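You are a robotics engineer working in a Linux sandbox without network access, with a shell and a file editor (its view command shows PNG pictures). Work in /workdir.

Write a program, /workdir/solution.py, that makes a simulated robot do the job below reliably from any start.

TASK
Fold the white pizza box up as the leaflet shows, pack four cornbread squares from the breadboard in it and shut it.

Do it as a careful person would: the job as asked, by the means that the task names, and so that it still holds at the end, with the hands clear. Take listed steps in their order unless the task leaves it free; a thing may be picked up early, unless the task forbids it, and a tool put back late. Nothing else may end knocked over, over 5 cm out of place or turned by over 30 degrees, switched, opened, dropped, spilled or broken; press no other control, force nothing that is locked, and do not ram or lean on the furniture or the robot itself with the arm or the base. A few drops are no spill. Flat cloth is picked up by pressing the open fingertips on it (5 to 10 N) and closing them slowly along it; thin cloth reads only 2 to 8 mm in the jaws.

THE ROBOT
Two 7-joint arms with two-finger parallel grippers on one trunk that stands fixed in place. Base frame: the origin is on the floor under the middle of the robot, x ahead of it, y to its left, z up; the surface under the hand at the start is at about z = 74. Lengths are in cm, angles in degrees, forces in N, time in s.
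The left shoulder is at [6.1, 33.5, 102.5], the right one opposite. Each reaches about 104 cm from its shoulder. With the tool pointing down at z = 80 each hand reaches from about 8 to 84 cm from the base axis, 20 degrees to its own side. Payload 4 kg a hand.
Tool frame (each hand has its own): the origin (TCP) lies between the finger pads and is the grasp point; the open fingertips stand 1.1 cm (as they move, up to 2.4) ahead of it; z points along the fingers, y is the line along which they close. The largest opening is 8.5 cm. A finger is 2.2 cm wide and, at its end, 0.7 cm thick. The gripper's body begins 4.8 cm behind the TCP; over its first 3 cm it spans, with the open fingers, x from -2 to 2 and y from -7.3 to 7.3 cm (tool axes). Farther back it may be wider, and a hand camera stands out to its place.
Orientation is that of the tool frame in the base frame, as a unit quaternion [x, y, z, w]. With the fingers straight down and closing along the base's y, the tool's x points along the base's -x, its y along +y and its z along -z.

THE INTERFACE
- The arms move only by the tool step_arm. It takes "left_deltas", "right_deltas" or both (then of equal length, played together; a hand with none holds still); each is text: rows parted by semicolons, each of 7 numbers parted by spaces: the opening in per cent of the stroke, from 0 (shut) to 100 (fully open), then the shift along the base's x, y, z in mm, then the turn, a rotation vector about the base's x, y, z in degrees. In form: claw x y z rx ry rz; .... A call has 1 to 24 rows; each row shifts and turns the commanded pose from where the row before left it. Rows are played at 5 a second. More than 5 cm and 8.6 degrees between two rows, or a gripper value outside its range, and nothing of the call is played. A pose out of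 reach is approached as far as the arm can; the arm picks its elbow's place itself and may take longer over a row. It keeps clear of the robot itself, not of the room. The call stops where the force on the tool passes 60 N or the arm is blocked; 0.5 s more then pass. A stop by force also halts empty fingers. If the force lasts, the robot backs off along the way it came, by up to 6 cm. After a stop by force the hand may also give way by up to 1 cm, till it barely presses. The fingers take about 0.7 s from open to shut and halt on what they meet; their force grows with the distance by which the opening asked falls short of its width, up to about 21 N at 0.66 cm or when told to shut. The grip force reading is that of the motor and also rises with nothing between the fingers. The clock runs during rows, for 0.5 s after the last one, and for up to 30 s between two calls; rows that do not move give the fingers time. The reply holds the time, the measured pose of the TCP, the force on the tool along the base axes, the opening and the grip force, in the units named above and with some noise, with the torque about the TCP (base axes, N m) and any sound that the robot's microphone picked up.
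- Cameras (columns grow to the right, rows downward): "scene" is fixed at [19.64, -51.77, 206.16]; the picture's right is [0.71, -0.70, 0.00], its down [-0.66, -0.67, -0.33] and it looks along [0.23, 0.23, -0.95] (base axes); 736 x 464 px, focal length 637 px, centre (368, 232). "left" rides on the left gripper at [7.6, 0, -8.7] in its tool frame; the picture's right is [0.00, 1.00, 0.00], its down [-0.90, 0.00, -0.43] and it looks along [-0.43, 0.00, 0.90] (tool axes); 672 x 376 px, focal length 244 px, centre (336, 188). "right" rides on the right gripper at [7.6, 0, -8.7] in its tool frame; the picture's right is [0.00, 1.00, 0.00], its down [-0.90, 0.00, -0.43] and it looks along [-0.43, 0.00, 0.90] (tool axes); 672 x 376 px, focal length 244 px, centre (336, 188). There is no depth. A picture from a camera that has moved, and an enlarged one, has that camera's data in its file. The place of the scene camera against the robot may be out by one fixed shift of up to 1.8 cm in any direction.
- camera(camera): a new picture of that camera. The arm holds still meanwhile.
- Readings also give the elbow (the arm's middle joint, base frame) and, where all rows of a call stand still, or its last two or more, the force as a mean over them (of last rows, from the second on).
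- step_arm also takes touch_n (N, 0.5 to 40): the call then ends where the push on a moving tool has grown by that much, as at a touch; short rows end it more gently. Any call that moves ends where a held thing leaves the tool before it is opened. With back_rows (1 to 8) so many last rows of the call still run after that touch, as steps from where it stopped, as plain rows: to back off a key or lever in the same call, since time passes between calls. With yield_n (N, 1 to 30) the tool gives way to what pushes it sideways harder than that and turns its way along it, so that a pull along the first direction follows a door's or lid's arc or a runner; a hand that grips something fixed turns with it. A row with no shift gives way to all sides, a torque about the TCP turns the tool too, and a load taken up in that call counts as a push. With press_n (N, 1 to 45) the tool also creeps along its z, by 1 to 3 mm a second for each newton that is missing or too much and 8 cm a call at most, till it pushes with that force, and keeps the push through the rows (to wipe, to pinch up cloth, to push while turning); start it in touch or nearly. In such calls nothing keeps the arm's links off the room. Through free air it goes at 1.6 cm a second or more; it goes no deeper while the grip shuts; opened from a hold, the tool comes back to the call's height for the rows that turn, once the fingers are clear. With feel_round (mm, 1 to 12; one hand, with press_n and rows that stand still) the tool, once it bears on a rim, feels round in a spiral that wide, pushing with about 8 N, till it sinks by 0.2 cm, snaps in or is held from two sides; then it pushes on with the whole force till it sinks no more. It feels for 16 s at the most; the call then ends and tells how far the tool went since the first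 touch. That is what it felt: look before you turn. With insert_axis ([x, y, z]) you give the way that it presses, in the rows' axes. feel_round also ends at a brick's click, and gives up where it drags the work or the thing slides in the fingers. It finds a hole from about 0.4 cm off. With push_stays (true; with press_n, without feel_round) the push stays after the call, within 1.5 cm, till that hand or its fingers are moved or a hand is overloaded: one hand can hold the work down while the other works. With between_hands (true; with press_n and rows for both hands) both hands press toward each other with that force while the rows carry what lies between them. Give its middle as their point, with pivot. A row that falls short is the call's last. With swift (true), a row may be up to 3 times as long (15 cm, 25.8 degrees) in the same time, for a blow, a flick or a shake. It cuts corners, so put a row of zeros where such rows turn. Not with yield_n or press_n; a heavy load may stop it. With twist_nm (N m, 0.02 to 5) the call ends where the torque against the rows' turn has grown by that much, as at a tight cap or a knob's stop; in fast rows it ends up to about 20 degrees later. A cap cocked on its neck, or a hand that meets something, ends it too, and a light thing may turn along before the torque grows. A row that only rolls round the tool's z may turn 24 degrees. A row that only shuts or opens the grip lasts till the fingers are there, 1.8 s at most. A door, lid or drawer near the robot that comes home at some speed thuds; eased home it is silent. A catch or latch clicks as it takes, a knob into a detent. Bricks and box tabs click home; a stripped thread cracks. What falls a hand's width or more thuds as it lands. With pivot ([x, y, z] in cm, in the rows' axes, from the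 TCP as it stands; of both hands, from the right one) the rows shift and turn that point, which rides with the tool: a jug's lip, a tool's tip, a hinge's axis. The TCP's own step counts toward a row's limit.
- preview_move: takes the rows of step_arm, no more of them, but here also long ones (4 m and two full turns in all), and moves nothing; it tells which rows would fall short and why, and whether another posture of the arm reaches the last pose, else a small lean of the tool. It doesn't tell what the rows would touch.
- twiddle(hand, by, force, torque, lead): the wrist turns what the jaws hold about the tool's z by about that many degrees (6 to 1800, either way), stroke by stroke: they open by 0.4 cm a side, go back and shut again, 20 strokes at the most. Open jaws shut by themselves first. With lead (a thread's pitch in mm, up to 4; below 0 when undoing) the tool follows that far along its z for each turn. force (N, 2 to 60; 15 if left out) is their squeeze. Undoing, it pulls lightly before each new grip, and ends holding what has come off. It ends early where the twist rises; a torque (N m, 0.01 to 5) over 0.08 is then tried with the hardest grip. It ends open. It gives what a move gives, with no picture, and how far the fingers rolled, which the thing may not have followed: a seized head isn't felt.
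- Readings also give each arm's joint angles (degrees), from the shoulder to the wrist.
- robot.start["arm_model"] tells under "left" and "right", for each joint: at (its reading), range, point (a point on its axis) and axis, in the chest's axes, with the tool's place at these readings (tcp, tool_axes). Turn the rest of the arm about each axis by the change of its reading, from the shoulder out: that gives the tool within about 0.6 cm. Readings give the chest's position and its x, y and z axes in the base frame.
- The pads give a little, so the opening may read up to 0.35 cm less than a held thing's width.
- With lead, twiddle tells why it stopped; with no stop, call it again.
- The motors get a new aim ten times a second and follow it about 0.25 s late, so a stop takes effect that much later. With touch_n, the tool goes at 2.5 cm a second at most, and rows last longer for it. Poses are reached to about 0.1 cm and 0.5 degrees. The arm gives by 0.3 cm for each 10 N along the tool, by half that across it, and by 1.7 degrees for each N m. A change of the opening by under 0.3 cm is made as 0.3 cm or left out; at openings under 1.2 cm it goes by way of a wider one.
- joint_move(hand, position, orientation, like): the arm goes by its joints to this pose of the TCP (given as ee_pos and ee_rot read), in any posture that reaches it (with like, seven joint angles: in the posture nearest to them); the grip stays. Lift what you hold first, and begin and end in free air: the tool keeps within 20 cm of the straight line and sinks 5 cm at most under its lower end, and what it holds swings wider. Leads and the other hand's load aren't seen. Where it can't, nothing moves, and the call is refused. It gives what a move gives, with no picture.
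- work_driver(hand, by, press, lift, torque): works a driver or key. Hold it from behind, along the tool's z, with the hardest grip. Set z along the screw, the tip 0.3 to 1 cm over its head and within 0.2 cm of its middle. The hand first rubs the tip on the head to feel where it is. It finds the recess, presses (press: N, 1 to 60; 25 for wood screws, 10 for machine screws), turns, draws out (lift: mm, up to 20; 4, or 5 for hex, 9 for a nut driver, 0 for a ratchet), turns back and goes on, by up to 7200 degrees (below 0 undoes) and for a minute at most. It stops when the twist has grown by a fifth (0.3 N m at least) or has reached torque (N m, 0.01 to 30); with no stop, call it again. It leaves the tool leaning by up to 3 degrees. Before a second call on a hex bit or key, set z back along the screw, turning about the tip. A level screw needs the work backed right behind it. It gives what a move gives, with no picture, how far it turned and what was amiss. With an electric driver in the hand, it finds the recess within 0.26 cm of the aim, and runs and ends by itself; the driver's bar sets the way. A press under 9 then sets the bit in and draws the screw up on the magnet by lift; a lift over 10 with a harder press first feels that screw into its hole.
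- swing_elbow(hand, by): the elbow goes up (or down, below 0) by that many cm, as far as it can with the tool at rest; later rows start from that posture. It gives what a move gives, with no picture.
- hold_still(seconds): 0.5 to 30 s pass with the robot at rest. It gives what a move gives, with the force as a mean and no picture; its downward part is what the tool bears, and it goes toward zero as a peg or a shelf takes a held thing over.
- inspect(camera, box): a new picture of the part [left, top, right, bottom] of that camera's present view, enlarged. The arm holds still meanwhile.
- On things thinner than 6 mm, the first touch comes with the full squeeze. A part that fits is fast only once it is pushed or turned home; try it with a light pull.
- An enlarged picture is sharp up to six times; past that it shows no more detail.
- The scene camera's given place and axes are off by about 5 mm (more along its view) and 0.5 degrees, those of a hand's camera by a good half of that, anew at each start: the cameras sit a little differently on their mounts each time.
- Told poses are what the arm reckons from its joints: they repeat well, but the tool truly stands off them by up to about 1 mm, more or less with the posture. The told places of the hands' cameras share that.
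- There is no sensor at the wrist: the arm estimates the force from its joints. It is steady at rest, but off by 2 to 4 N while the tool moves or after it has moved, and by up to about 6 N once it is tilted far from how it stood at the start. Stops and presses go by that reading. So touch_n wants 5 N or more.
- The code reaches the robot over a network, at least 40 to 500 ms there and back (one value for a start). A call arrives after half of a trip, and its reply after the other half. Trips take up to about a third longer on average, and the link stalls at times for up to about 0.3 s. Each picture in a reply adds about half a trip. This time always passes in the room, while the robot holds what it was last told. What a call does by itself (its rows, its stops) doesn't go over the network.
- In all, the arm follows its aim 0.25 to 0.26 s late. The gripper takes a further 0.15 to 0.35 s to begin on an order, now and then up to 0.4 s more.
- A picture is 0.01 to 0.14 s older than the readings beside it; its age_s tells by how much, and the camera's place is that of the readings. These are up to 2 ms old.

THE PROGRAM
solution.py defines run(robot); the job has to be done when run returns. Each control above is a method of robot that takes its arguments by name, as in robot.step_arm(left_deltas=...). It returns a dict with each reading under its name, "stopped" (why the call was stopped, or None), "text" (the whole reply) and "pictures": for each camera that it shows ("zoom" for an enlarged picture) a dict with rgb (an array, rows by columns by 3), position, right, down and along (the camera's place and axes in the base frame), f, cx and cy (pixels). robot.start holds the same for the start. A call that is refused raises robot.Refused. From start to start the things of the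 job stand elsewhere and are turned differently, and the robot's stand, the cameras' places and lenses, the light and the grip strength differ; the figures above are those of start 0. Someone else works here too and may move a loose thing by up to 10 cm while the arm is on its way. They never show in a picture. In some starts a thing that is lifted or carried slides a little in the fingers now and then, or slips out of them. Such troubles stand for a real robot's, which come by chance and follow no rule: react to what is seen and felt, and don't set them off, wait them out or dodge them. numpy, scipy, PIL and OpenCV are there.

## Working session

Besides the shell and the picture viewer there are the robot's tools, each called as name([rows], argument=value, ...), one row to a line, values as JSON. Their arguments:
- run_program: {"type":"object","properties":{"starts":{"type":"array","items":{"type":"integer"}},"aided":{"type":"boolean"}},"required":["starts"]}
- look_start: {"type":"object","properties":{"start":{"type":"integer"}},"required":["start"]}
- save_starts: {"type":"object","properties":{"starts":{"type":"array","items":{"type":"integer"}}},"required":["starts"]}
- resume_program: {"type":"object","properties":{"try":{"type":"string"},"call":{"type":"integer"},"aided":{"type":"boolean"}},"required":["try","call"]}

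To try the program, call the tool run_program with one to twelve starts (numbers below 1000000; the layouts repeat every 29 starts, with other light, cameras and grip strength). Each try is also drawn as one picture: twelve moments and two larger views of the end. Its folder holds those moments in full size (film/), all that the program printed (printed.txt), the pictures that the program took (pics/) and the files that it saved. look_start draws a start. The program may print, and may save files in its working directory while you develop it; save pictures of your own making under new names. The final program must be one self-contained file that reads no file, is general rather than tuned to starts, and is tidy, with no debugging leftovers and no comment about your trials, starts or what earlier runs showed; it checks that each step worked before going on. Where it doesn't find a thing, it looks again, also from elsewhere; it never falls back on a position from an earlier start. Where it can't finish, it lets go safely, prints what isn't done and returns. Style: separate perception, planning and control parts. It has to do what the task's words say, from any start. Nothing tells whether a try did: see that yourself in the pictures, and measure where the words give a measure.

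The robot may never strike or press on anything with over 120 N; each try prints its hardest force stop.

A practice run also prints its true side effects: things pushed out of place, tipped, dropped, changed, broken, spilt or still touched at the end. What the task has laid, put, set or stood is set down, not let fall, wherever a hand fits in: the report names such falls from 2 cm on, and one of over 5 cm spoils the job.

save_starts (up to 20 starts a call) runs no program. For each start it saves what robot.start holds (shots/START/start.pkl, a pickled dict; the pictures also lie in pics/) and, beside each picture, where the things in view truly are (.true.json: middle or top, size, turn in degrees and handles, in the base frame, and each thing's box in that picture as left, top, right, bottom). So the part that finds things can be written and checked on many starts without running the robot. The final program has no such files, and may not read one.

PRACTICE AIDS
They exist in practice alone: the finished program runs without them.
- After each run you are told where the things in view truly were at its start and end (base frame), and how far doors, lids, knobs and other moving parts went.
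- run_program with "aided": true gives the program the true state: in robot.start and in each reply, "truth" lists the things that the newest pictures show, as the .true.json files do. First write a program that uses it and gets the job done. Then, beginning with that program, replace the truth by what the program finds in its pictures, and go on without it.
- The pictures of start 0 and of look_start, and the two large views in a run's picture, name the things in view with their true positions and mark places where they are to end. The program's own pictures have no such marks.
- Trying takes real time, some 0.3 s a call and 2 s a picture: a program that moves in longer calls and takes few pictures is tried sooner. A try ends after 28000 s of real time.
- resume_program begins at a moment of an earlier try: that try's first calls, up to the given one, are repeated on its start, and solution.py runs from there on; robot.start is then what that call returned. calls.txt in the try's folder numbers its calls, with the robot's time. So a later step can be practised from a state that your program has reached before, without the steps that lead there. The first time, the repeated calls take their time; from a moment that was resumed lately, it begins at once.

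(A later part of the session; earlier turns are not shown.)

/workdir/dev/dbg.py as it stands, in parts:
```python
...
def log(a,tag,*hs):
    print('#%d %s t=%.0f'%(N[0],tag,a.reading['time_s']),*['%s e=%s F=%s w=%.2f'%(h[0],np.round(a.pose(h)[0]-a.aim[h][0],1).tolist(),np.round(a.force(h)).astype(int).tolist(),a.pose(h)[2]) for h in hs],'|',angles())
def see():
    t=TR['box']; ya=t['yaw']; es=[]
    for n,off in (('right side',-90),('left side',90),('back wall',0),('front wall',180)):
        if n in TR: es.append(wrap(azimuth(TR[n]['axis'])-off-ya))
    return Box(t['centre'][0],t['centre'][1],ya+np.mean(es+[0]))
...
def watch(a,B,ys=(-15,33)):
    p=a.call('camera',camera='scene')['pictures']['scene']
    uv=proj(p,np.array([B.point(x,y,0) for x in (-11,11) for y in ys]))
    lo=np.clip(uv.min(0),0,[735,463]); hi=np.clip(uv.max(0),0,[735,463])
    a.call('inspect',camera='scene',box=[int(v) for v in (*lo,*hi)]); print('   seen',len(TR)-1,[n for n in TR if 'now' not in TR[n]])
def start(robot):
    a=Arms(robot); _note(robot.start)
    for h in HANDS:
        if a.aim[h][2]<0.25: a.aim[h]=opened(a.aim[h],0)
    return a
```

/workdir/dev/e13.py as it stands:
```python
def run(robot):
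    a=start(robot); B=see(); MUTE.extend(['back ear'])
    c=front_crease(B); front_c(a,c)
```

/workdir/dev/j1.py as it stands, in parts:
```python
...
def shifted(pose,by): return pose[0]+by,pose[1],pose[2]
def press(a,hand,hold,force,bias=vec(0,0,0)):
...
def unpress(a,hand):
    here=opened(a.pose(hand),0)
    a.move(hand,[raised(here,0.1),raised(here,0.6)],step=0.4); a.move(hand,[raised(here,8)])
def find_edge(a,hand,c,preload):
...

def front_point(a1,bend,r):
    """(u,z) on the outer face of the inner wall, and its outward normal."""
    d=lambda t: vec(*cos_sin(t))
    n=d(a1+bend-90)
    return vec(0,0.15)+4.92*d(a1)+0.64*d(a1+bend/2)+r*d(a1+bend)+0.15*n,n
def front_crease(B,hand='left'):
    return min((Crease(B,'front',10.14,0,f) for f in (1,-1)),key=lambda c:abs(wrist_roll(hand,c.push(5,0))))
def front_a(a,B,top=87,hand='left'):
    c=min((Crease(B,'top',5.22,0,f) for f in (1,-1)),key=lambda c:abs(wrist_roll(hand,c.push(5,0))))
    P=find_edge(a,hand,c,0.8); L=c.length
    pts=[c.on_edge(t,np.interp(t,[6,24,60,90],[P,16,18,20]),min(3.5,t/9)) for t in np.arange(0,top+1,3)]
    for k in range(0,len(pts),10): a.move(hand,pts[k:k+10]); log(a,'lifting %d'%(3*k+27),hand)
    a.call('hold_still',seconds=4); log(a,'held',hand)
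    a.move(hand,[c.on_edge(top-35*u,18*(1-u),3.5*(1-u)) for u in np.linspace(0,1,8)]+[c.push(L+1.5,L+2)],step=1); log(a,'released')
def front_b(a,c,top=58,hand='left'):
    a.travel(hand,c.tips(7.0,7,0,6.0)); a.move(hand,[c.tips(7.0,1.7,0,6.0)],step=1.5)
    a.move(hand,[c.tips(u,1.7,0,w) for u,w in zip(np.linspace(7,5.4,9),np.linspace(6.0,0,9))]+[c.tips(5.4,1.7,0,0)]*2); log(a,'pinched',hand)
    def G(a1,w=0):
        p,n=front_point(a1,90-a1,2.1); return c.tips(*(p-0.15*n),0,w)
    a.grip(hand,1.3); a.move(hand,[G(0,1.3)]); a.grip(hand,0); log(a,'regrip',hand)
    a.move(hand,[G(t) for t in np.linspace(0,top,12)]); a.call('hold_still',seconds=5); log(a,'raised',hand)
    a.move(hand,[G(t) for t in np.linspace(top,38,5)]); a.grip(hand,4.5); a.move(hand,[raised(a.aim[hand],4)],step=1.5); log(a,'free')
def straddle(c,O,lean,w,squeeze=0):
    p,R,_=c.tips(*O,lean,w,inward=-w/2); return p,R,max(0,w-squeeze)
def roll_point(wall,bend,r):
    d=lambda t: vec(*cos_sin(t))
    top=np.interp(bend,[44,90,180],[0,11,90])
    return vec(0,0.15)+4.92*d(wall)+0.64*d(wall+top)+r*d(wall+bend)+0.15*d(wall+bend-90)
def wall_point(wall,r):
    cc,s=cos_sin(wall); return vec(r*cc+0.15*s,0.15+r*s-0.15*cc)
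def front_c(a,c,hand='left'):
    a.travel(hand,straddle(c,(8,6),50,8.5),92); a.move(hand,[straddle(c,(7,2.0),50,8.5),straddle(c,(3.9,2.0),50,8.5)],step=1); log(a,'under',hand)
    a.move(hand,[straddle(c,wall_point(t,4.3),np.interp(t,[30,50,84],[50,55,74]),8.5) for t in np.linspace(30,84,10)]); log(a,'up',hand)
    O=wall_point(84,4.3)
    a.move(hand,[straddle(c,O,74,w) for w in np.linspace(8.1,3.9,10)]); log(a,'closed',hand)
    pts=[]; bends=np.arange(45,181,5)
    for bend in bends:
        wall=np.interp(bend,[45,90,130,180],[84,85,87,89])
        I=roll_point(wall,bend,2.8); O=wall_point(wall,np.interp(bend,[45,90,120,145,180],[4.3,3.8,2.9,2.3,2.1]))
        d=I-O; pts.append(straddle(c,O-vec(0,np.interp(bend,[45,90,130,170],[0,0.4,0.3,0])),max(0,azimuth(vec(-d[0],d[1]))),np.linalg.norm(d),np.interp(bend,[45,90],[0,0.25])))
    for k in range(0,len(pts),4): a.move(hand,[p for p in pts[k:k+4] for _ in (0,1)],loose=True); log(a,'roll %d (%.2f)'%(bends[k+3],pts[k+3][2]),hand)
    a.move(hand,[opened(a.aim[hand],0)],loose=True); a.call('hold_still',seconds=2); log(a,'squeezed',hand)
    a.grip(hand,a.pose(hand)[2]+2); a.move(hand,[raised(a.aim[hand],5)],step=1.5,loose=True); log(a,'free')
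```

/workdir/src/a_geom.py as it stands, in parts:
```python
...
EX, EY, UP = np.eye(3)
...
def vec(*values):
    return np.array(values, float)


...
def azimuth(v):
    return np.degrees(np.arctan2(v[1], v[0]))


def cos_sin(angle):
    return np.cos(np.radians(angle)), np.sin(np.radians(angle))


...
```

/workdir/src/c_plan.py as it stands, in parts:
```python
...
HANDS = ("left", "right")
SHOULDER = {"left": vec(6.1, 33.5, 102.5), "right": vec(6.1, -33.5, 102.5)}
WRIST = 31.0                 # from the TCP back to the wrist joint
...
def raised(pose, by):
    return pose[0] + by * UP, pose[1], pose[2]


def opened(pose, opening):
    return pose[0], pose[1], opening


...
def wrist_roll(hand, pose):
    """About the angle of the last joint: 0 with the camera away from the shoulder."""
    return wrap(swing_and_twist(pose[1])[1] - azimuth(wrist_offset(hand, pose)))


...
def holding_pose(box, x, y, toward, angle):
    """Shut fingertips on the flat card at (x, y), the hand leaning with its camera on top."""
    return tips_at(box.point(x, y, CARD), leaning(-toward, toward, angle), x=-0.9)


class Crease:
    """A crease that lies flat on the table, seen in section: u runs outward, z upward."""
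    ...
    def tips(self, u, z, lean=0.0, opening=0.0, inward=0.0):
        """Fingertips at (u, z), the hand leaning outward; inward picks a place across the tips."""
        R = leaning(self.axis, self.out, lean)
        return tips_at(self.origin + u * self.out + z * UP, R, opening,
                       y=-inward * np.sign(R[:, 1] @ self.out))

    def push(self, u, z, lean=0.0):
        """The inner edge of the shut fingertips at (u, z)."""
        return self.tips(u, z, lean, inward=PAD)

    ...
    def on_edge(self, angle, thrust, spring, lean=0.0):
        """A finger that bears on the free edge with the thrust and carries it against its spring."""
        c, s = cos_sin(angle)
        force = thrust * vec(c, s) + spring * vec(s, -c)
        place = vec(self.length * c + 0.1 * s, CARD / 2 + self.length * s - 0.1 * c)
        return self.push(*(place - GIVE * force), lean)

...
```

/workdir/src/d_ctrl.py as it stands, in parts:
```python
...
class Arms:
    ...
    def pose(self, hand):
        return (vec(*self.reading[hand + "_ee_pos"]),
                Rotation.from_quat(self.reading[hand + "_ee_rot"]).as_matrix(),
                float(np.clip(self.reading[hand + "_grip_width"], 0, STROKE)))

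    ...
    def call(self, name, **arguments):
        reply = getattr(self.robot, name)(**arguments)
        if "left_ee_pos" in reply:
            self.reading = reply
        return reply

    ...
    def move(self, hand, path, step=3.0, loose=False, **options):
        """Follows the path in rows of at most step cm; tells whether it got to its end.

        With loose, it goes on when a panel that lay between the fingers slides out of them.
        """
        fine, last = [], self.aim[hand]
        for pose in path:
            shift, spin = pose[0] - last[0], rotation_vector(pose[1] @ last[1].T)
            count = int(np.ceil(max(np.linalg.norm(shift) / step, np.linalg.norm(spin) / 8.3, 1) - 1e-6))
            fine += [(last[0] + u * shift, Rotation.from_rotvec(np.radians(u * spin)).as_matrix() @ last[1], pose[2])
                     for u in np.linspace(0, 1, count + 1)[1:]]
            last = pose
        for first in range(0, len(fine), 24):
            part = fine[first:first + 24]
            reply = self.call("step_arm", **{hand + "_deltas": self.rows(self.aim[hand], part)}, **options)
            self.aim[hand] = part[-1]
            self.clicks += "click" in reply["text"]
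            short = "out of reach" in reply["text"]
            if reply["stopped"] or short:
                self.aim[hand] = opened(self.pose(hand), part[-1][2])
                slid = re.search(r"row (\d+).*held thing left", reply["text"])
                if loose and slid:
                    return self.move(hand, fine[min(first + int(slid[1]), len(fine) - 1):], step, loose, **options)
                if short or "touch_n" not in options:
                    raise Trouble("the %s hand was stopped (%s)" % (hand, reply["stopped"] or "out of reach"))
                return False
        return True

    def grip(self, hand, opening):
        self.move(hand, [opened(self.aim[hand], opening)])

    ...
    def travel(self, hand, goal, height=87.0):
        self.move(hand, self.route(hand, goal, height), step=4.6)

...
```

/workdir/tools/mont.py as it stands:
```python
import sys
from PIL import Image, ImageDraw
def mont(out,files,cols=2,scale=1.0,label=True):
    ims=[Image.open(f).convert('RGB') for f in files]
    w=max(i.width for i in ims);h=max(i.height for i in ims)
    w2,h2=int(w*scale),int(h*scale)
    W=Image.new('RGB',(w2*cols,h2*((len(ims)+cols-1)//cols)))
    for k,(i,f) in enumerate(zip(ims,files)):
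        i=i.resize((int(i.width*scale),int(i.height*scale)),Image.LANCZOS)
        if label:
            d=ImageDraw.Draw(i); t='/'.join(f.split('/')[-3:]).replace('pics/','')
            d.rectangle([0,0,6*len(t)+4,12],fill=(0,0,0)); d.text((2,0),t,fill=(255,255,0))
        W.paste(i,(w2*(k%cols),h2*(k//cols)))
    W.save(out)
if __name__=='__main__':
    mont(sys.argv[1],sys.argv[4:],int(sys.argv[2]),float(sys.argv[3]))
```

```bash
cd /workdir; grep -v '^   shift' runs/027_start1/printed.txt | head -34 | cut -c1-200
```

```text
   seen 12 ['box', 'inside', 'napkin', 'breadboard', 'green t-shirt', 'sq']
(np.float64(4.915707157057048), np.float64(4.946990127887304)) (0, 11, -3)
#13 held t=25 l e=[1.2, -0.2, 3.0] F=[2, -2, 33] w=0.00 | (60.8 -18.3 74.1 166.0 t0) 
#16 edge t=34 r e=[-1.1, 0.4, 0.2] F=[-18, 3, 7] w=0.00 | (60.8 -18.3 74.1 166.0 t0) 
#18 lifted t=41 r e=[-0.3, 0.2, 0.1] F=[-5, 2, 1] w=0.00 | (60.8 -18.3 74.1 166.0 t0) rs=89.9
#19 released t=45 | (60.8 -18.3 74.1 166.0 t0) rs=44.2
#26 pinched t=64 r e=[0.6, 0.0, 1.0] F=[4, -2, 14] w=0.32 | (61.6 -18.4 74.1 165.0 t0) rs=87.4
#29 regrip t=73 r e=[0.2, 0.1, 0.4] F=[1, -1, 3] w=0.80 | (62.2 -18.5 74.1 166.0 t0) rs=72.1
#30 carried t=76 r e=[0.2, 0.3, 0.6] F=[1, 3, 5] w=0.92 | (50.0 -19.7 74.1 179.0 t0) rs=64.5
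#32 over t=85 r e=[-0.0, 0.1, 0.3] F=[1, 0, 1] w=0.32 | (47.7 -19.8 74.1 180.0 t0) rbe=-16.2 rfe=-15.7 rs=143.4
#35 free t=90 | (47.8 -19.8 74.2 180.0 t0) rbe=-3.9 rfe=-3.2 rs=84.1
(np.float64(3.739566124403113), np.float64(13.142523638550806)) (0, 11, 0)
#42 held t=103 l e=[0.1, -0.9, 2.6] F=[-8, 2, 34] w=0.00 | (47.9 -19.8 74.1 180.0 t0) rbe=-3.9 rfe=-3.2 rs=84.1
#45 edge t=112 r e=[1.1, 0.1, 0.5] F=[19, 3, -2] w=0.00 | (47.9 -19.8 74.1 180.0 t0) ls=2.9 rbe=-3.9 rfe=-3.2 rs=84.1
#46 edge t=113 r e=[1.3, 0.1, 0.6] F=[20, 3, -2] w=0.00 | (47.8 -19.8 74.1 180.0 t0) ls=4.1 rbe=-3.9 rfe=-3.2 rs=84.1
#48 stroke 88 t=121 r e=[0.0, 0.1, 0.2] F=[4, -1, 1] w=0.00 | (47.7 -19.8 74.1 180.0 t0) ls=95.9 rbe=-3.9 rfe=-3.2 rs=84.1
#49 stroke 106 t=122 r e=[0.1, 0.1, 0.2] F=[4, 0, 1] w=0.00 | (47.7 -19.8 74.1 180.0 t0) ls=109.0 rbe=-3.9 rfe=-3.2 rs=84.1
#50 stroke 130 t=125 r e=[-0.0, 0.1, 0.1] F=[3, 0, 0] w=0.00 | (47.7 -19.8 74.1 180.0 t0) ls=132.4 rbe=-3.9 rfe=-3.2 rs=84.1
#51 stroke 200 t=127 r e=[0.4, 0.1, 0.7] F=[8, 0, 7] w=0.00 | (47.7 -19.8 74.1 180.0 t0) lbe=-18.1 lfe=-18.2 ls=143.5 rbe=-3.9 rfe=-3.2 rs=84.1
#52 held t=133 r e=[0.3, 0.1, 0.5] F=[7, 0, 5] w=0.00 | (47.7 -19.8 74.1 180.0 t0) lbe=-27.9 lfe=-27.9 ls=146.5 rbe=-3.9 rfe=-3.2 rs=84.1
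#53 back t=136 r e=[-0.1, 0.1, 0.1] F=[1, 0, -2] w=0.00 | (47.7 -19.8 74.1 180.0 t0) lbe=-12.7 lfe=-12.7 ls=86.2 rbe=-3.9 rfe=-3.2 rs=84.1
#54 released t=138 | (47.8 -19.8 74.1 180.0 t0) lbe=-12.7 lfe=-12.7 ls=86.1 rbe=-3.9 rfe=-3.2 rs=84.1
   seen 12 ['box', 'inside', 'napkin', 'breadboard', 'sq']
#66 held t=158 l e=[0.1, -0.3, 0.9] F=[-2, -1, 13] w=0.00 | (47.8 -19.9 74.1 180.0 t0) lbe=-12.7 lfe=-12.7 ls=86.1 rbe=-3.9 rfe=-3.2 rs=84.1
#69 ear grip t=164 r e=[-0.1, 0.0, 0.0] F=[0, 0, -4] w=0.32 | (47.8 -19.9 74.1 180.0 t0) lfe=-12.7 ls=86.1 rfe=-3.2 rs=83.6
#71 ear over t=175 r e=[0.1, -0.1, -0.0] F=[2, -3, -4] w=0.32 | (47.8 -19.8 74.2 -180.0 t0) lbe=-12.7 lfe=-12.7 ls=86.1 rbe=140.6 rfe=-3.2 rs=89.4
#74 ear free t=179 | (47.8 -19.8 74.1 -180.0 t0) lbe=-12.7 lfe=-12.7 ls=86.1 rbe=82.5 rfe=-3.2 rs=84.3
#77 ear grip t=186 r e=[-0.0, 0.0, 0.1] F=[2, 1, -2] w=0.28 | (47.8 -19.8 74.1 180.0 t0) lfe=-12.7 ls=84.5 rfe=-3.2 rs=84.3
#79 ear over t=198 r e=[-0.1, 0.0, -0.1] F=[0, -2, -4] w=0.28 | (47.8 -19.8 74.2 180.0 t0) lbe=141.5 lfe=-12.7 ls=89.7 rbe=82.5 rfe=-3.2 rs=84.3
#82 ear free t=203 | (47.8 -19.8 74.1 180.0 t0) lbe=83.1 lfe=-12.6 ls=86.4 rbe=82.5 rfe=-3.2 rs=84.3
   seen 12 ['box', 'inside', 'napkin', 'breadboard', 'sq']
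#94 held t=221 r e=[0.1, 0.1, 0.6] F=[0, -1, 10] w=0.00 | (47.8 -19.8 74.1 180.0 t0) lbe=83.1 lfe=-12.6 ls=86.4 rbe=82.5 rfe=-3.2 rs=84.3
#97 ear grip t=227 l e=[-0.0, -0.1, 0.0] F=[0, 1, 0] w=0.28 | (47.8 -19.8 74.1 180.0 t0) lbe=83.1 lfe=-12.6 ls=86.4 rbe=82.5 rs=83.6
#99 ear over t=238 l e=[0.2, 0.2, -0.1] F=[-1, 5, -3] w=0.28 | (47.9 -19.9 74.1 179.0 t0) lbe=83.0 lfe=-12.6 ls=86.3 rbe=82.5 rfe=140.0 rs=89.9
```

```bash
cd /workdir && grep -v '^   shift' runs/027_start1/printed.txt | sed -n '35,52p' | sed -E 's/ (lbe|rbe|lfe|rfe|ls|rs)=[-0-9.]+//g' | cut -c1-200; sed -n 20,31p runs/027_start1/calls.txt
```

```text
#102 ear free t=244 | (47.8 -20.0 74.1 179.0 t0)
#105 ear grip t=250 l e=[-0.0, 0.0, 0.0] F=[2, 0, -1] w=0.32 | (47.7 -20.0 74.1 180.0 t0)
#107 ear over t=261 l e=[-0.1, -0.1, -0.1] F=[-4, -2, -5] w=0.28 | (47.7 -19.8 74.1 -180.0 t0)
#110 ear free t=266 | (47.8 -19.8 74.1 179.0 t0)
#113 edge t=272 l e=[0.1, 0.7, 0.3] F=[-3, 12, 6] w=0.00 | (47.8 -20.0 74.1 179.0 t0)
#114 lifting 27 t=275 l e=[0.0, 0.7, -0.1] F=[0, 11, 0] w=0.00 | (47.8 -20.7 74.1 179.0 t0) fw=3.7 iw=8.4 wt=8.7
#115 lifting 57 t=277 l e=[0.0, 0.5, 0.3] F=[-2, 12, 5] w=0.00 | (47.8 -20.7 74.1 179.0 t0) iw=19.8 wt=33.7
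#116 lifting 87 t=280 l e=[0.0, 0.0, 0.8] F=[-3, 6, 13] w=0.00 | (47.8 -20.7 74.1 179.0 t0) iw=22.5 wt=60.7
#117 held t=285 l e=[0.0, -0.0, 0.8] F=[-3, 6, 13] w=0.00 | (47.8 -20.7 74.1 179.0 t0) iw=22.5 wt=61.2
#118 released t=288 | (47.8 -20.7 74.1 179.0 t0) iw=9.2 wt=32.6
#121 pinched t=294 l e=[-0.1, -0.5, 0.4] F=[0, -2, 4] w=0.32 | (47.8 -20.2 74.1 180.0 t0) iw=27.7 wt=60.4
#124 regrip t=297 l e=[-0.1, -0.4, 0.2] F=[-2, -3, -2] w=0.28 | (47.7 -20.1 74.1 180.0 t0) fw=7.5 iw=25.5 wt=55.8
#126 raised t=306 l e=[-0.1, -0.1, 0.1] F=[-1, 0, -6] w=0.32 | (47.8 -20.1 74.6 179.0 t3) bw=2.7 fw=51.0 iw=8.5 wt=27.8
#129 free t=311 | (47.7 -20.1 74.1 180.0 t0) fw=26.7 iw=11.7 wt=33.4
#131 under t=316 l e=[-0.0, -0.0, 0.0] F=[-2, 0, 1] w=8.50 | (47.7 -20.1 74.1 180.0 t0) fw=27.2 iw=11.7 wt=33.3
#132 up t=319 l e=[-0.0, 0.1, 0.1] F=[-3, 3, 0] w=8.50 | (47.7 -20.1 74.1 180.0 t0) fw=77.8 iw=11.7 wt=33.3
#133 closed t=322 l e=[-0.0, 0.0, 0.1] F=[-3, 2, 2] w=3.92 | (47.7 -20.1 74.1 180.0 t0) fw=78.6 iw=11.7 wt=33.3
#134 roll 60 (3.82) t=324 l e=[-0.1, 0.0, 0.1] F=[-1, 1, -1] w=3.84 | (47.7 -20.1 74.1 180.0 t0) fw=79.5 iw=14.7 wt=43.7
20 48.4 s step_arm
21 51.2 s step_arm
22 52.4 s step_arm
23 57.1 s step_arm
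24 60.2 s step_arm
25 61.6 s step_arm
26 64.4 s step_arm
27 66.8 s step_arm
28 67.6 s step_arm
29 73.2 s step_arm
30 75.6 s step_arm
31 78.5 s step_arm
```

```bash
cd /workdir && cat > dev/e15.py <<'E'
def run(robot):
    a=start(robot); B=see(); MUTE.extend(['back ear']); h='left'
    a.aim[h]=opened(a.aim[h],0)
    log(a,'start',h,'right'); print(a.reading.get('left_gripper_force'))
    a.call('camera',camera='left'); a.call('inspect',camera='right',box=[200,0,480,150]); watch(a,B,(-15,10))
    base=a.aim[h]
    for d in ((0,-0.4,0),(0,-0.8,0),(0,0,0),(0,0,0.5),(0,0,1.0),(0,0,0),(0,0,-0.6),(0,0,-1.2)):
        a.move(h,[shifted(base,vec(*d))]*3,step=0.2,loose=True); log(a,str(d),h)
E
./mk src/a_geom.py src/c_plan.py src/d_ctrl.py dev/dbg.py dev/j1.py dev/e15.py
```

```text
(no output)
```

resume_program(try="027_start1", call=145, aided=true)

```text
start 1: the program ran to its end; ended at 359 s after 12 calls; force stops 0; side effects: pizza front is still touched; pizza inner is still touched; picture: runs/028_start1/film.png
truly, at the start (base frame, cm): white pizza box middle [60.8, -18.3, 74.1], turned 166.0 degrees; cornbread square middle [68.2, 7.6, 76.5], turned 90.0 degrees; white pizza box inside top [60.7, -18.4, 74.3], turned 166.0 degrees; cornbread square middle [59.3, 15.9, 76.5], turned 91.0 degrees; cornbread square middle [59.0, 7.9, 76.5], turned 87.0 degrees; cornbread square middle [68.5, 15.6, 76.5], turned 85.0 degrees; white pizza box right side middle [50.0, -15.6, 74.1], turned to 0.0 degrees (shut 90.0, open 0.0); white pizza box right back ear middle [47.2, -26.8, 74.1], turned to 0.0 degrees (shut 90.0, open 0.0); white pizza box back wall middle [57.9, -29.5, 74.1], turned to -0.0 degrees (shut 90.0, open 0.0); white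 pizza box right front ear middle [52.9, -4.2, 74.1], turned to -0.0 degrees (shut 90.0, open 0.0); white pizza box front wall middle [63.6, -7.0, 74.1], turned to -0.0 degrees (shut 90.0, open 0.0); white pizza box right lid wing middle [45.3, -38.2, 74.1], turned to 0.0 degrees (shut 90.0, open 0.0); napkin middle [60.7, 32.2, 75.8], its own corners [[64.8, 34.4, 74.1], [70.3, 28.4, 74.1], [62.2, 23.3, 74.1], [49.6, 41.0, 74.1]], 29% lying open; white pizza box wall top middle [64.3, -4.3, 74.1], turned to -0.0 degrees (shut 90.0, open 0.0); white pizza box left side middle [71.5, -21.0, 74.1], turned to 0.0 degrees (shut 90.0, open 0.0); white pizza box lid middle [55.2, -40.3, 74.1], turned to 0.0 degrees (shut 90.0, open 0.0)
truly, at the end (base frame, cm): white pizza box middle [47.8, -19.5, 74.1], turned 180.0 degrees; cornbread square middle [68.2, 7.6, 76.5], turned 90.0 degrees; white pizza box inside top [47.8, -19.7, 74.3], turned 180.0 degrees; cornbread square middle [59.3, 15.9, 76.5], turned 91.0 degrees; cornbread square middle [59.0, 7.9, 76.5], turned 87.0 degrees; cornbread square middle [68.5, 15.6, 76.5], turned 85.0 degrees; white pizza box wall top middle [47.8, -10.6, 79.0], turned to 91.5 degrees (shut 90.0, open 0.0); white pizza box inner wall middle [47.8, -11.7, 76.8], turned to 69.9 degrees (shut 90.0, open 0.0); white pizza box front wall middle [47.8, -10.3, 76.6], turned to 88.8 degrees (shut 90.0, open 0.0); white pizza box left front ear middle [53.6, -10.7, 76.6], turned to 89.5 degrees (shut 90.0, open 0.0); white pizza box right back ear middle [41.8, -28.7, 76.6], turned to 82.3 degrees (shut 90.0, open 0.0); white pizza box left back ear middle [53.7, -28.7, 76.6], turned to 82.8 degrees (shut 90.0, open 0.0); white pizza box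 back wall middle [47.8, -31.1, 74.1], turned to 0.0 degrees (shut 90.0, open 0.0); white pizza box right side middle [39.2, -19.5, 76.6], turned to 89.9 degrees (shut 90.0, open 0.0); white pizza box left side middle [56.5, -19.5, 76.6], turned to 89.9 degrees (shut 90.0, open 0.0); white pizza box lid middle [47.7, -42.2, 74.1], turned to -0.0 degrees (shut 90.0, open 0.0)
truly, parts that move: white pizza box right side turns from 90 (shut) to 0 (open) degrees: 0 at the start, 0 to 143.4 on the way, 89.9 at the end; white pizza box right back ear turns from 90 (shut) to 0 (open) degrees: 0 at the start, -16.2 to 140.6 on the way, 82.3 at the end; white pizza box back wall turns from 90 (shut) to 0 (open) degrees: -0 at the start, -0.1 to 2.7 on the way, 0 at the end; white pizza box right front ear turns from 90 (shut) to 0 (open) degrees: -0 at the start, -15.7 to 140 on the way, 89.5 at the end; white pizza box front wall turns from 90 (shut) to 0 (open) degrees: -0 at the start, -0.1 to 88.8 on the way, 88.8 at the end; white pizza box right lid wing turns from 90 (shut) to 0 (open) degrees: 0 at the start, 0 to 0.1 on the way, 0.1 at the end; white pizza box wall top turns from 90 (shut) to 0 (open) degrees: -0 at the start, -0 to 97.6 on the way, 91.5 at the end; white pizza box left side turns from 90 (shut) to 0 (open) degrees: 0 at the start, 0 to 146.5 on the way, 89.9 at the end
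#0 start t=345 l e=[0.0, 0.0, 0.0] F=[0, -3, 6] w=1.72 r e=[0.0, 0.0, 0.0] F=[-2, 2, -3] w=0.00 | (47.8 -19.7 74.1 180.0 t0) fw=88.7 iw=62.7 lfe=89.5 ls=90.0 rfe=89.5 rs=90.0 wt=96.6
32.9
   seen 12 ['box', 'inside', 'sq']
#5 (0, -0.4, 0) t=347 l e=[0.0, 0.4, 0.0] F=[-3, 3, 8] w=1.72 | (47.8 -19.8 74.1 180.0 t0) fw=88.7 iw=63.2 lfe=89.5 ls=90.0 rfe=89.5 rs=90.0 wt=96.3
#6 (0, -0.8, 0) t=349 l e=[0.1, 0.4, 0.0] F=[-3, 4, 10] w=1.72 | (48.0 -20.1 74.1 180.0 t0) fw=88.7 iw=63.6 lfe=89.5 ls=90.0 rfe=89.5 rs=90.0 wt=95.9
#7 (0, 0, 0) t=350 l e=[0.1, -0.1, 0.0] F=[-1, -4, 7] w=1.72 | (47.9 -19.9 74.2 180.0 t0) fw=88.7 iw=64.5 lfe=89.5 ls=90.0 rfe=89.5 rs=89.9 wt=95.3
#8 (0, 0, 0.5) t=352 l e=[-0.0, 0.2, -0.5] F=[0, -1, 2] w=1.72 | (47.8 -19.5 74.1 180.0 t0) fw=88.7 iw=65.0 lfe=89.5 ls=89.9 rfe=89.5 rs=89.9 wt=94.9
#9 (0, 0, 1.0) t=354 l e=[-0.1, 0.3, -0.7] F=[0, -1, -2] w=1.68 | (47.8 -19.4 74.3 180.0 t1) bw=1.0 fw=88.8 iw=68.6 lfe=89.5 ls=89.9 rfe=89.5 rs=89.9 wt=92.3
#10 (0, 0, 0) t=356 l e=[-0.0, 0.3, 0.0] F=[-2, 3, 10] w=1.64 | (47.8 -19.5 74.1 180.0 t0) fw=88.8 iw=69.3 lfe=89.5 ls=89.9 rfe=89.5 rs=89.9 wt=91.9
#11 (0, 0, -0.6) t=357 l e=[-0.0, 0.3, 0.6] F=[-4, 6, 19] w=1.64 | (47.8 -19.5 74.1 180.0 t0) fw=88.8 iw=69.7 lfe=89.5 ls=89.9 rfe=89.5 rs=89.9 wt=91.6
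#12 (0, 0, -1.2) t=359 l e=[-0.0, 0.3, 1.2] F=[-7, 9, 29] w=1.64 | (47.8 -19.5 74.1 180.0 t0) fw=88.8 iw=69.9 lfe=89.5 ls=89.9 rfe=89.5 rs=89.9 wt=91.5
```

```bash
cd /workdir && ls runs/028_start1/pics && python3 tools/mont.py work/a.png 2 1 $(ls runs/028_start1/pics/*.png | tail -4)
```

```text
182_left.json
182_left.png
183_zoom.json
183_zoom.png
184_scene.json
184_scene.png
185_zoom.json
185_zoom.png
```

View /workdir/work/a.png

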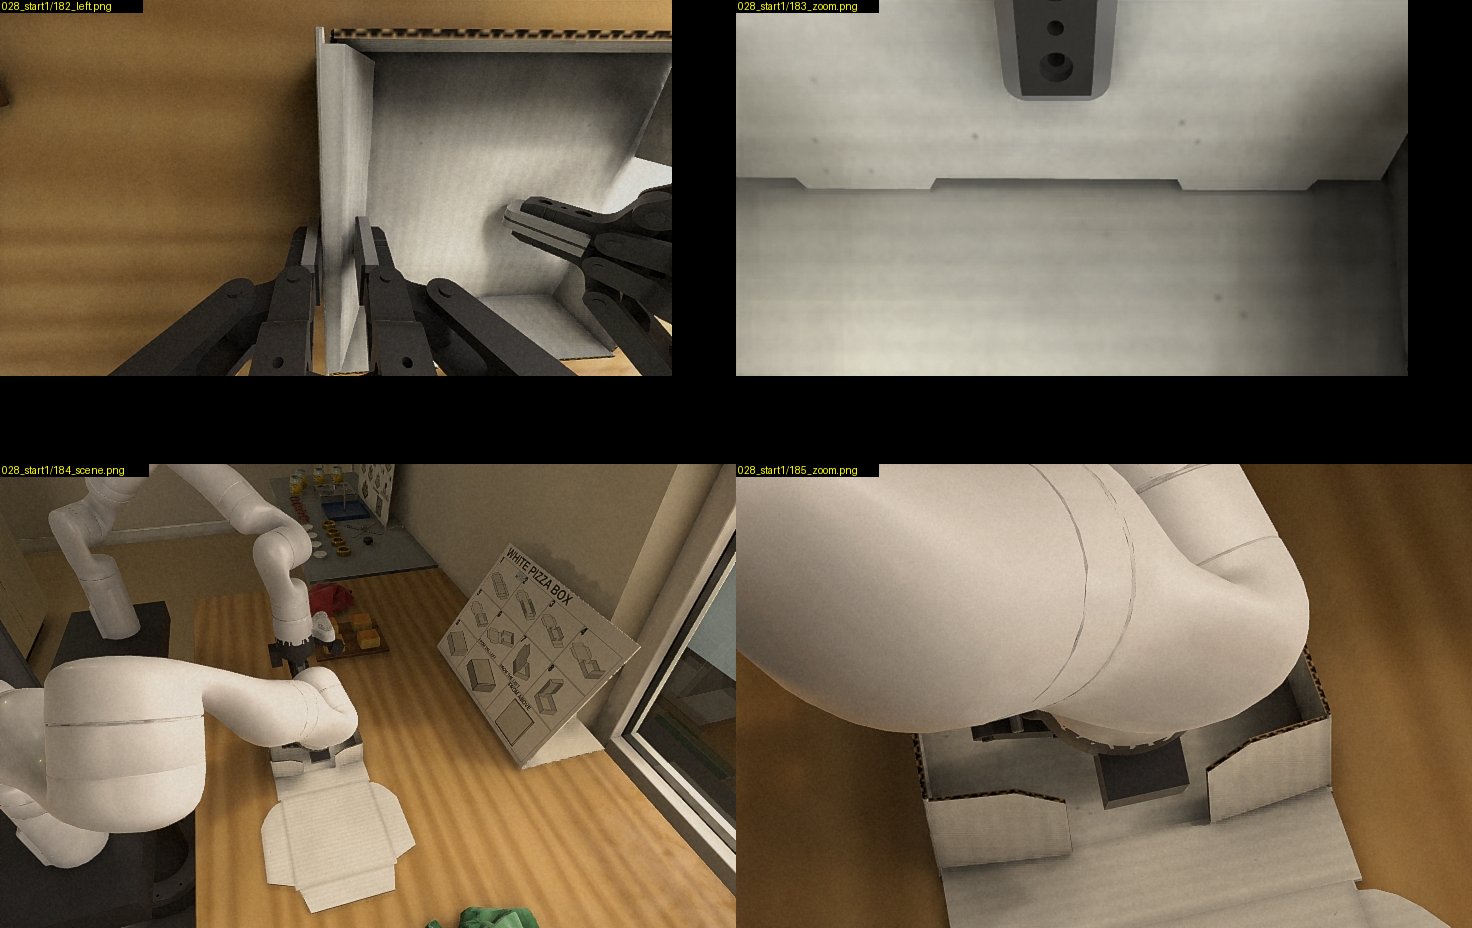

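```bash
cd /workdir
cat dev/t_plan.py
```

```text
import json,glob,time
exec(open('/workdir/src/a_geom.py').read()+open('/workdir/src/c_plan.py').read())
EDGE={0:19,1:24,2:19,3:29,4:19,5:19,7:29,8:19,9:24,12:19,15:19,17:24,18:29,19:19,20:24,21:24,22:29,23:24,24:29,25:19,26:29,27:29}
for n in range(29):
    d={}
    for x in glob.glob(f'/workdir/shots/{n}/pics/*.true.json'):
        for t in json.load(open(x))['things']: d.setdefault(t['name'],t)
    b=d['white pizza box']; B=Box(*b['centre'][:2],b['yaw']); s=''
    t0=time.time()
    for sx in (1,-1):
        o=lift_options(B,('side',sx),WALL,(-7,-3.5,0,3.5,7),EDGE.get(n,19)+59)
        if o:
            sc,gap,m,c,h,k=o[0]; s+=' | %+d gap %.1f m %.1f t%d r%d %s'%(sx,gap,m,np.degrees(np.arccos(-h[1][2,2]))+.5,wrist_roll('right',c.push(5,0)),k)
    print(n,s)
```

```bash
cd /workdir && sed -i 's/EDGE.get(n,19)+59)/EDGE.get(n,19)+59,TOP)/; s/^for n in range(29):/import sys; TOP=float(sys.argv[1])\nfor n in range(29):/; s/print(n,s)/print(n,b["centre"][:2],b["yaw"],s)/' dev/t_plan.py && time python3 dev/t_plan.py 147
```

```text
0 [63.2, -27.6] 161.0  | +1 gap 2.8 m 2.1 t46 r-126 (-3.5, 11, -3)
1 [60.8, -18.3] 166.0  | +1 gap 3.6 m 4.9 t46 r-128 (0, 11, -3) | -1 gap 3.8 m 2.7 t46 r68 (-3.5, 11, 0)
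2 [59.9, -22.7] -166.0  | +1 gap 4.3 m 4.5 t46 r-86 (0, 11, -3) | -1 gap 3.8 m 0.7 t46 r86 (7, 11, 0)
3 [61.1, -10.9] 79.0  | +1 gap 4.3 m 2.8 t46 r136 (0, 11, 3) | -1 gap 3.8 m 11.0 t46 r-20 (0, 11, 0)
4 [52.9, -38.7] 95.0  | +1 gap 1.1 m 1.9 t46 r-6 (0, 7, 3) | -1 gap 3.8 m 7.6 t46 r26 (0, 11, 0)
5 [57.1, -29.4] 57.0  | +1 gap 4.4 m 2.2 t46 r131 (0, 11, 3) | -1 gap 3.6 m 4.7 t46 r-22 (0, 11, 0)
6 [64.3, -20.0] 73.0  | +1 gap 4.3 m 3.2 t46 r139 (0, 11, 3) | -1 gap 3.8 m 3.0 t46 r-16 (0, 11, 0)
7 [63.8, -25.8] 51.0  | +1 gap 4.5 m 3.7 t46 r122 (3.5, 11, 3) | -1 gap 4.5 m 5.4 t46 r-35 (0, 11, -3)
8 [59.3, -11.8] 160.0  | +1 gap 3.3 m 9.6 t46 r-143 (0, 11, -3) | -1 gap 3.8 m 2.6 t46 r60 (-7, 11, 0)
9 [63.5, -16.7] 140.0  | +1 gap 1.3 m 2.4 t46 r18 (-7, 11, 3) | -1 gap 3.8 m 2.4 t46 r43 (0, 11, 0)
10 [55.1, -26.9] 165.0  | +1 gap 3.7 m 3.0 t46 r-121 (0, 11, -3) | -1 gap 3.8 m 3.9 t46 r72 (0, 11, 0)
11 [67.9, -14.2] 155.0  | +1 gap 2.1 m 1.9 t46 r-144 (-3.5, 11, -3)
12 [66.0, -15.7] 177.0  | +1 gap 3.8 m 3.3 t46 r-115 (0, 11, -3)
13 [52.2, -25.3] 166.0  | +1 gap 3.8 m 6.1 t46 r-123 (0, 11, -3) | -1 gap 3.8 m 6.7 t46 r71 (0, 11, 0)
14 [64.4, -17.7] 113.0  | +1 gap 3.4 m 2.6 t46 r-5 (0, 11, 3) | -1 gap 3.8 m 4.2 t46 r21 (-3.5, 11, 0)
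15 [60.5, -30.0] 147.0  | +1 gap 0.5 m 1.9 t46 r-137 (0, 9, -3) | -1 gap 3.8 m 2.2 t46 r63 (-3.5, 11, 0)
16 [51.3, -27.5] -163.0  | +1 gap 4.4 m 5.1 t46 r-76 (0, 11, -3) | -1 gap 3.7 m 5.7 t46 r97 (0, 11, 0)
17 [60.9, -28.3] 164.0  | +1 gap 3.3 m 2.0 t46 r-118 (0, 11, -3) | -1 gap 3.8 m 2.4 t46 r72 (0, 11, 0)
18 [63.9, -18.5] -158.0  | +1 gap 4.3 m 4.8 t46 r-80 (0, 11, -3)
19 [57.2, -20.4] 105.0  | +1 gap 3.5 m 5.9 t46 r-14 (0, 11, 3) | -1 gap 3.8 m 9.8 t46 r15 (0, 11, 0)
20 [64.0, -26.1] 180.0  | +1 gap 3.7 m 2.4 t46 r-99 (0, 11, -3)
21 [60.5, -21.9] 114.0  | +1 gap 3.3 m 2.2 t46 r-2 (0, 11, 3) | -1 gap 3.8 m 9.7 t46 r25 (0, 11, 0)
22 [68.2, -9.1] 157.0  | +1 gap 2.9 m 2.6 t46 r-139 (7, 11, -3)
23 [68.1, -28.4] 168.0  | +1 gap 2.0 m 2.2 t46 r-118 (-7, 9, -3)
24 [70.0, -28.9] 146.0  | +1 gap -2.3 m 1.5 t46 r-137 (0, 7, -3)
25 [61.6, -26.9] 142.0  | +1 gap 0.2 m 2.0 t46 r-141 (7, 9, -3) | -1 gap 3.8 m 3.0 t46 r-123 (-3.5, 11, 0)
26 [61.5, -17.1] 119.0  | +1 gap 3.3 m 3.6 t46 r-1 (-3.5, 11, 3) | -1 gap 3.8 m 8.9 t46 r25 (0, 11, 0)
27 [66.6, -25.8] -179.0  | +1 gap 3.7 m 3.1 t46 r-102 (-3.5, 11, -3)
28 [61.2, -29.1] 34.0  | +1 gap 4.5 m 2.4 t46 r110 (3.5, 11, 3) | -1 gap 4.5 m 4.2 t46 r-51 (0, 11, -3)
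real	0m26.840s
user	0m26.812s
sys	0m0.092s
```

```bash
cd /workdir && python3 - <<'E'
s=open('src/d_ctrl.py').read()
s=s.replace('''                if loose and slid:
''','''                if loose and slid:
                    self.restore(OTHER[hand])
''')
s=s.replace('''    def grip(self, hand''','''    def restore(self, hand):
        """A stop also drops what the other hand was pressing with; this takes it up again."""
        goal, self.aim[hand] = self.aim[hand], opened(self.pose(hand), self.aim[hand][2])
        self.move(hand, [goal], step=0.5)

    def grip(self, hand''')
open('src/d_ctrl.py','w').write(s)
s=open('src/c_plan.py').read()
s=s.replace('SHOULDER = {','OTHER = {"left": "right", "right": "left"}\nSHOULDER = {')
open('src/c_plan.py','w').write(s)
s=open('dev/j1.py').read()
i=s.index('def front_point'); j=s.index('def front_crease'); s=s[:i]+s[j:]
i=s.index('def front_a(')
s=s[:i]+'''def front_a(a,B,top=87,hand='left'):
    c=min((Crease(B,'top',5.22,0,f) for f in (1,-1)),key=lambda c:abs(wrist_roll(hand,c.push(5,0))))
    P=find_edge(a,hand,c,1.5); L=c.length
    pts=[c.on_edge(t,np.interp(t,[6,18,60,90],[P,21,20,20]),min(3.5,t/9)) for t in np.arange(0,top+1,3)]
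    for k in range(0,len(pts),10): a.move(hand,pts[k:k+10]); log(a,'lifting %d'%(3*k+27),hand)
    a.call('hold_still',seconds=3); log(a,'held',hand)
    a.move(hand,[c.on_edge(top-35*u,18*(1-u),3.5*(1-u)) for u in np.linspace(0,1,8)]+[c.push(L+1.5,L+2)],step=1); log(a,'released')
def roll_point(wall,bend,r,side=0.15):
    d=lambda t: vec(*cos_sin(t))
    top=np.interp(bend,[60,110,143,155,165,172,180],[0,10,12,36,56,70,90])
    return vec(0,0.15)+4.92*d(wall)+0.64*d(wall+top)+r*d(wall+bend)+side*d(wall+bend-90)
def front_b(a,c,top=58,hand='left'):
    G=lambda wall,bend,r=2.2,w=0: c.tips(*roll_point(wall,bend,r,0),90-wall-bend,w)
    a.travel(hand,G(0,66,6.5,4.6)); a.move(hand,[G(0,66,2.2,4.6)],step=1.5)
    a.move(hand,[G(0,66,2.2,w) for w in np.linspace(4.2,0,7)]+[G(0,66)]*2); log(a,'pinched',hand)
    a.move(hand,[G(0,b,1.75) for b in np.linspace(66,110,8)]); a.call('hold_still',seconds=3); log(a,'bent',hand,'right')
    a.move(hand,[G(t,b) for t,b in zip(np.linspace(0,top,12),np.interp(np.linspace(0,1,12),[0,0.6,1],[110,70,62]))]); a.call('hold_still',seconds=5); log(a,'raised',hand)
    a.move(hand,[G(t,62) for t in np.linspace(top,35,5)]); a.grip(hand,3); a.move(hand,[G(35,62,6.5,3)],step=1.5); log(a,'free')
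def straddle(c,O,lean,w,squeeze=0):
    p,R,_=c.tips(*O,lean,w,inward=-w/2); return p,R,max(0,w-squeeze)
def wall_point(wall,r):
    cc,s=cos_sin(wall); return vec(r*cc+0.15*s,0.15+r*s-0.15*cc)
def front_c(a,c,hand='left'):
    a.travel(hand,straddle(c,(8,6),50,8.5),92); a.move(hand,[straddle(c,(7,2.0),50,8.5),straddle(c,(3.9,2.0),50,8.5)],step=1); log(a,'under',hand)
    a.move(hand,[straddle(c,wall_point(t,4.3),np.interp(t,[30,50,84],[50,55,70]),8.5) for t in np.linspace(30,84,10)]); log(a,'up',hand)
    O=wall_point(84,4.3)
    a.move(hand,[straddle(c,O,70,w) for w in np.linspace(8.1,4.9,9)]); log(a,'closed',hand)
    pts=[]; bends=np.arange(45,181,5)
    for bend in bends:
        wall=np.interp(bend,[45,90,130,165],[84,85,88,91])
        I=roll_point(wall,bend,np.interp(bend,[80,180],[3.8,3.3])); O=wall_point(wall,np.interp(bend,[45,90,120,145,180],[4.3,3.8,2.7,1.9,1.7]))
        d=I-O; pts.append(straddle(c,O-vec(0,np.interp(bend,[60,100,130,160],[0,0.3,0.2,0])),max(0,azimuth(vec(-d[0],d[1]))),np.linalg.norm(d),np.interp(bend,[60,100],[0,0.2])))
    for k in range(0,len(pts),4): a.move(hand,[p for p in pts[k:k+4] for _ in (0,1)],loose=True); log(a,'roll %d (%.2f)'%(bends[k+3],pts[k+3][2]),hand,'right')
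    a.move(hand,[opened(a.aim[hand],0)],loose=True); a.call('hold_still',seconds=1); log(a,'squeezed',hand); base=a.aim[hand]
    for dz in (0.6,-0.6,0):
        a.move(hand,[raised(base,dz)]*3,step=0.2,loose=True); log(a,'dz %s'%dz,hand)
    a.grip(hand,a.pose(hand)[2]+2); a.move(hand,[raised(a.aim[hand],5)],step=1.5,loose=True); log(a,'free')
def resync(a,hand): a.aim[hand]=opened(a.pose(hand),a.aim[hand][2])
'''
open('dev/j1.py','w').write(s)
open('dev/e13.py','w').write('''def run(robot):
    a=start(robot); B=see(); MUTE.extend(['back ear'])
    unpress(a,'right'); resync(a,'right'); c=front_crease(B)
    press(a,'right',holding_pose(B,0,2.5,B.R@EY,35),32,7*c.out)
    front_a(a,B); front_b(a,c); front_c(a,c)
''')
E
./mk src/a_geom.py src/c_plan.py src/d_ctrl.py dev/dbg.py dev/j1.py dev/e13.py
```

```text
(no output)
```

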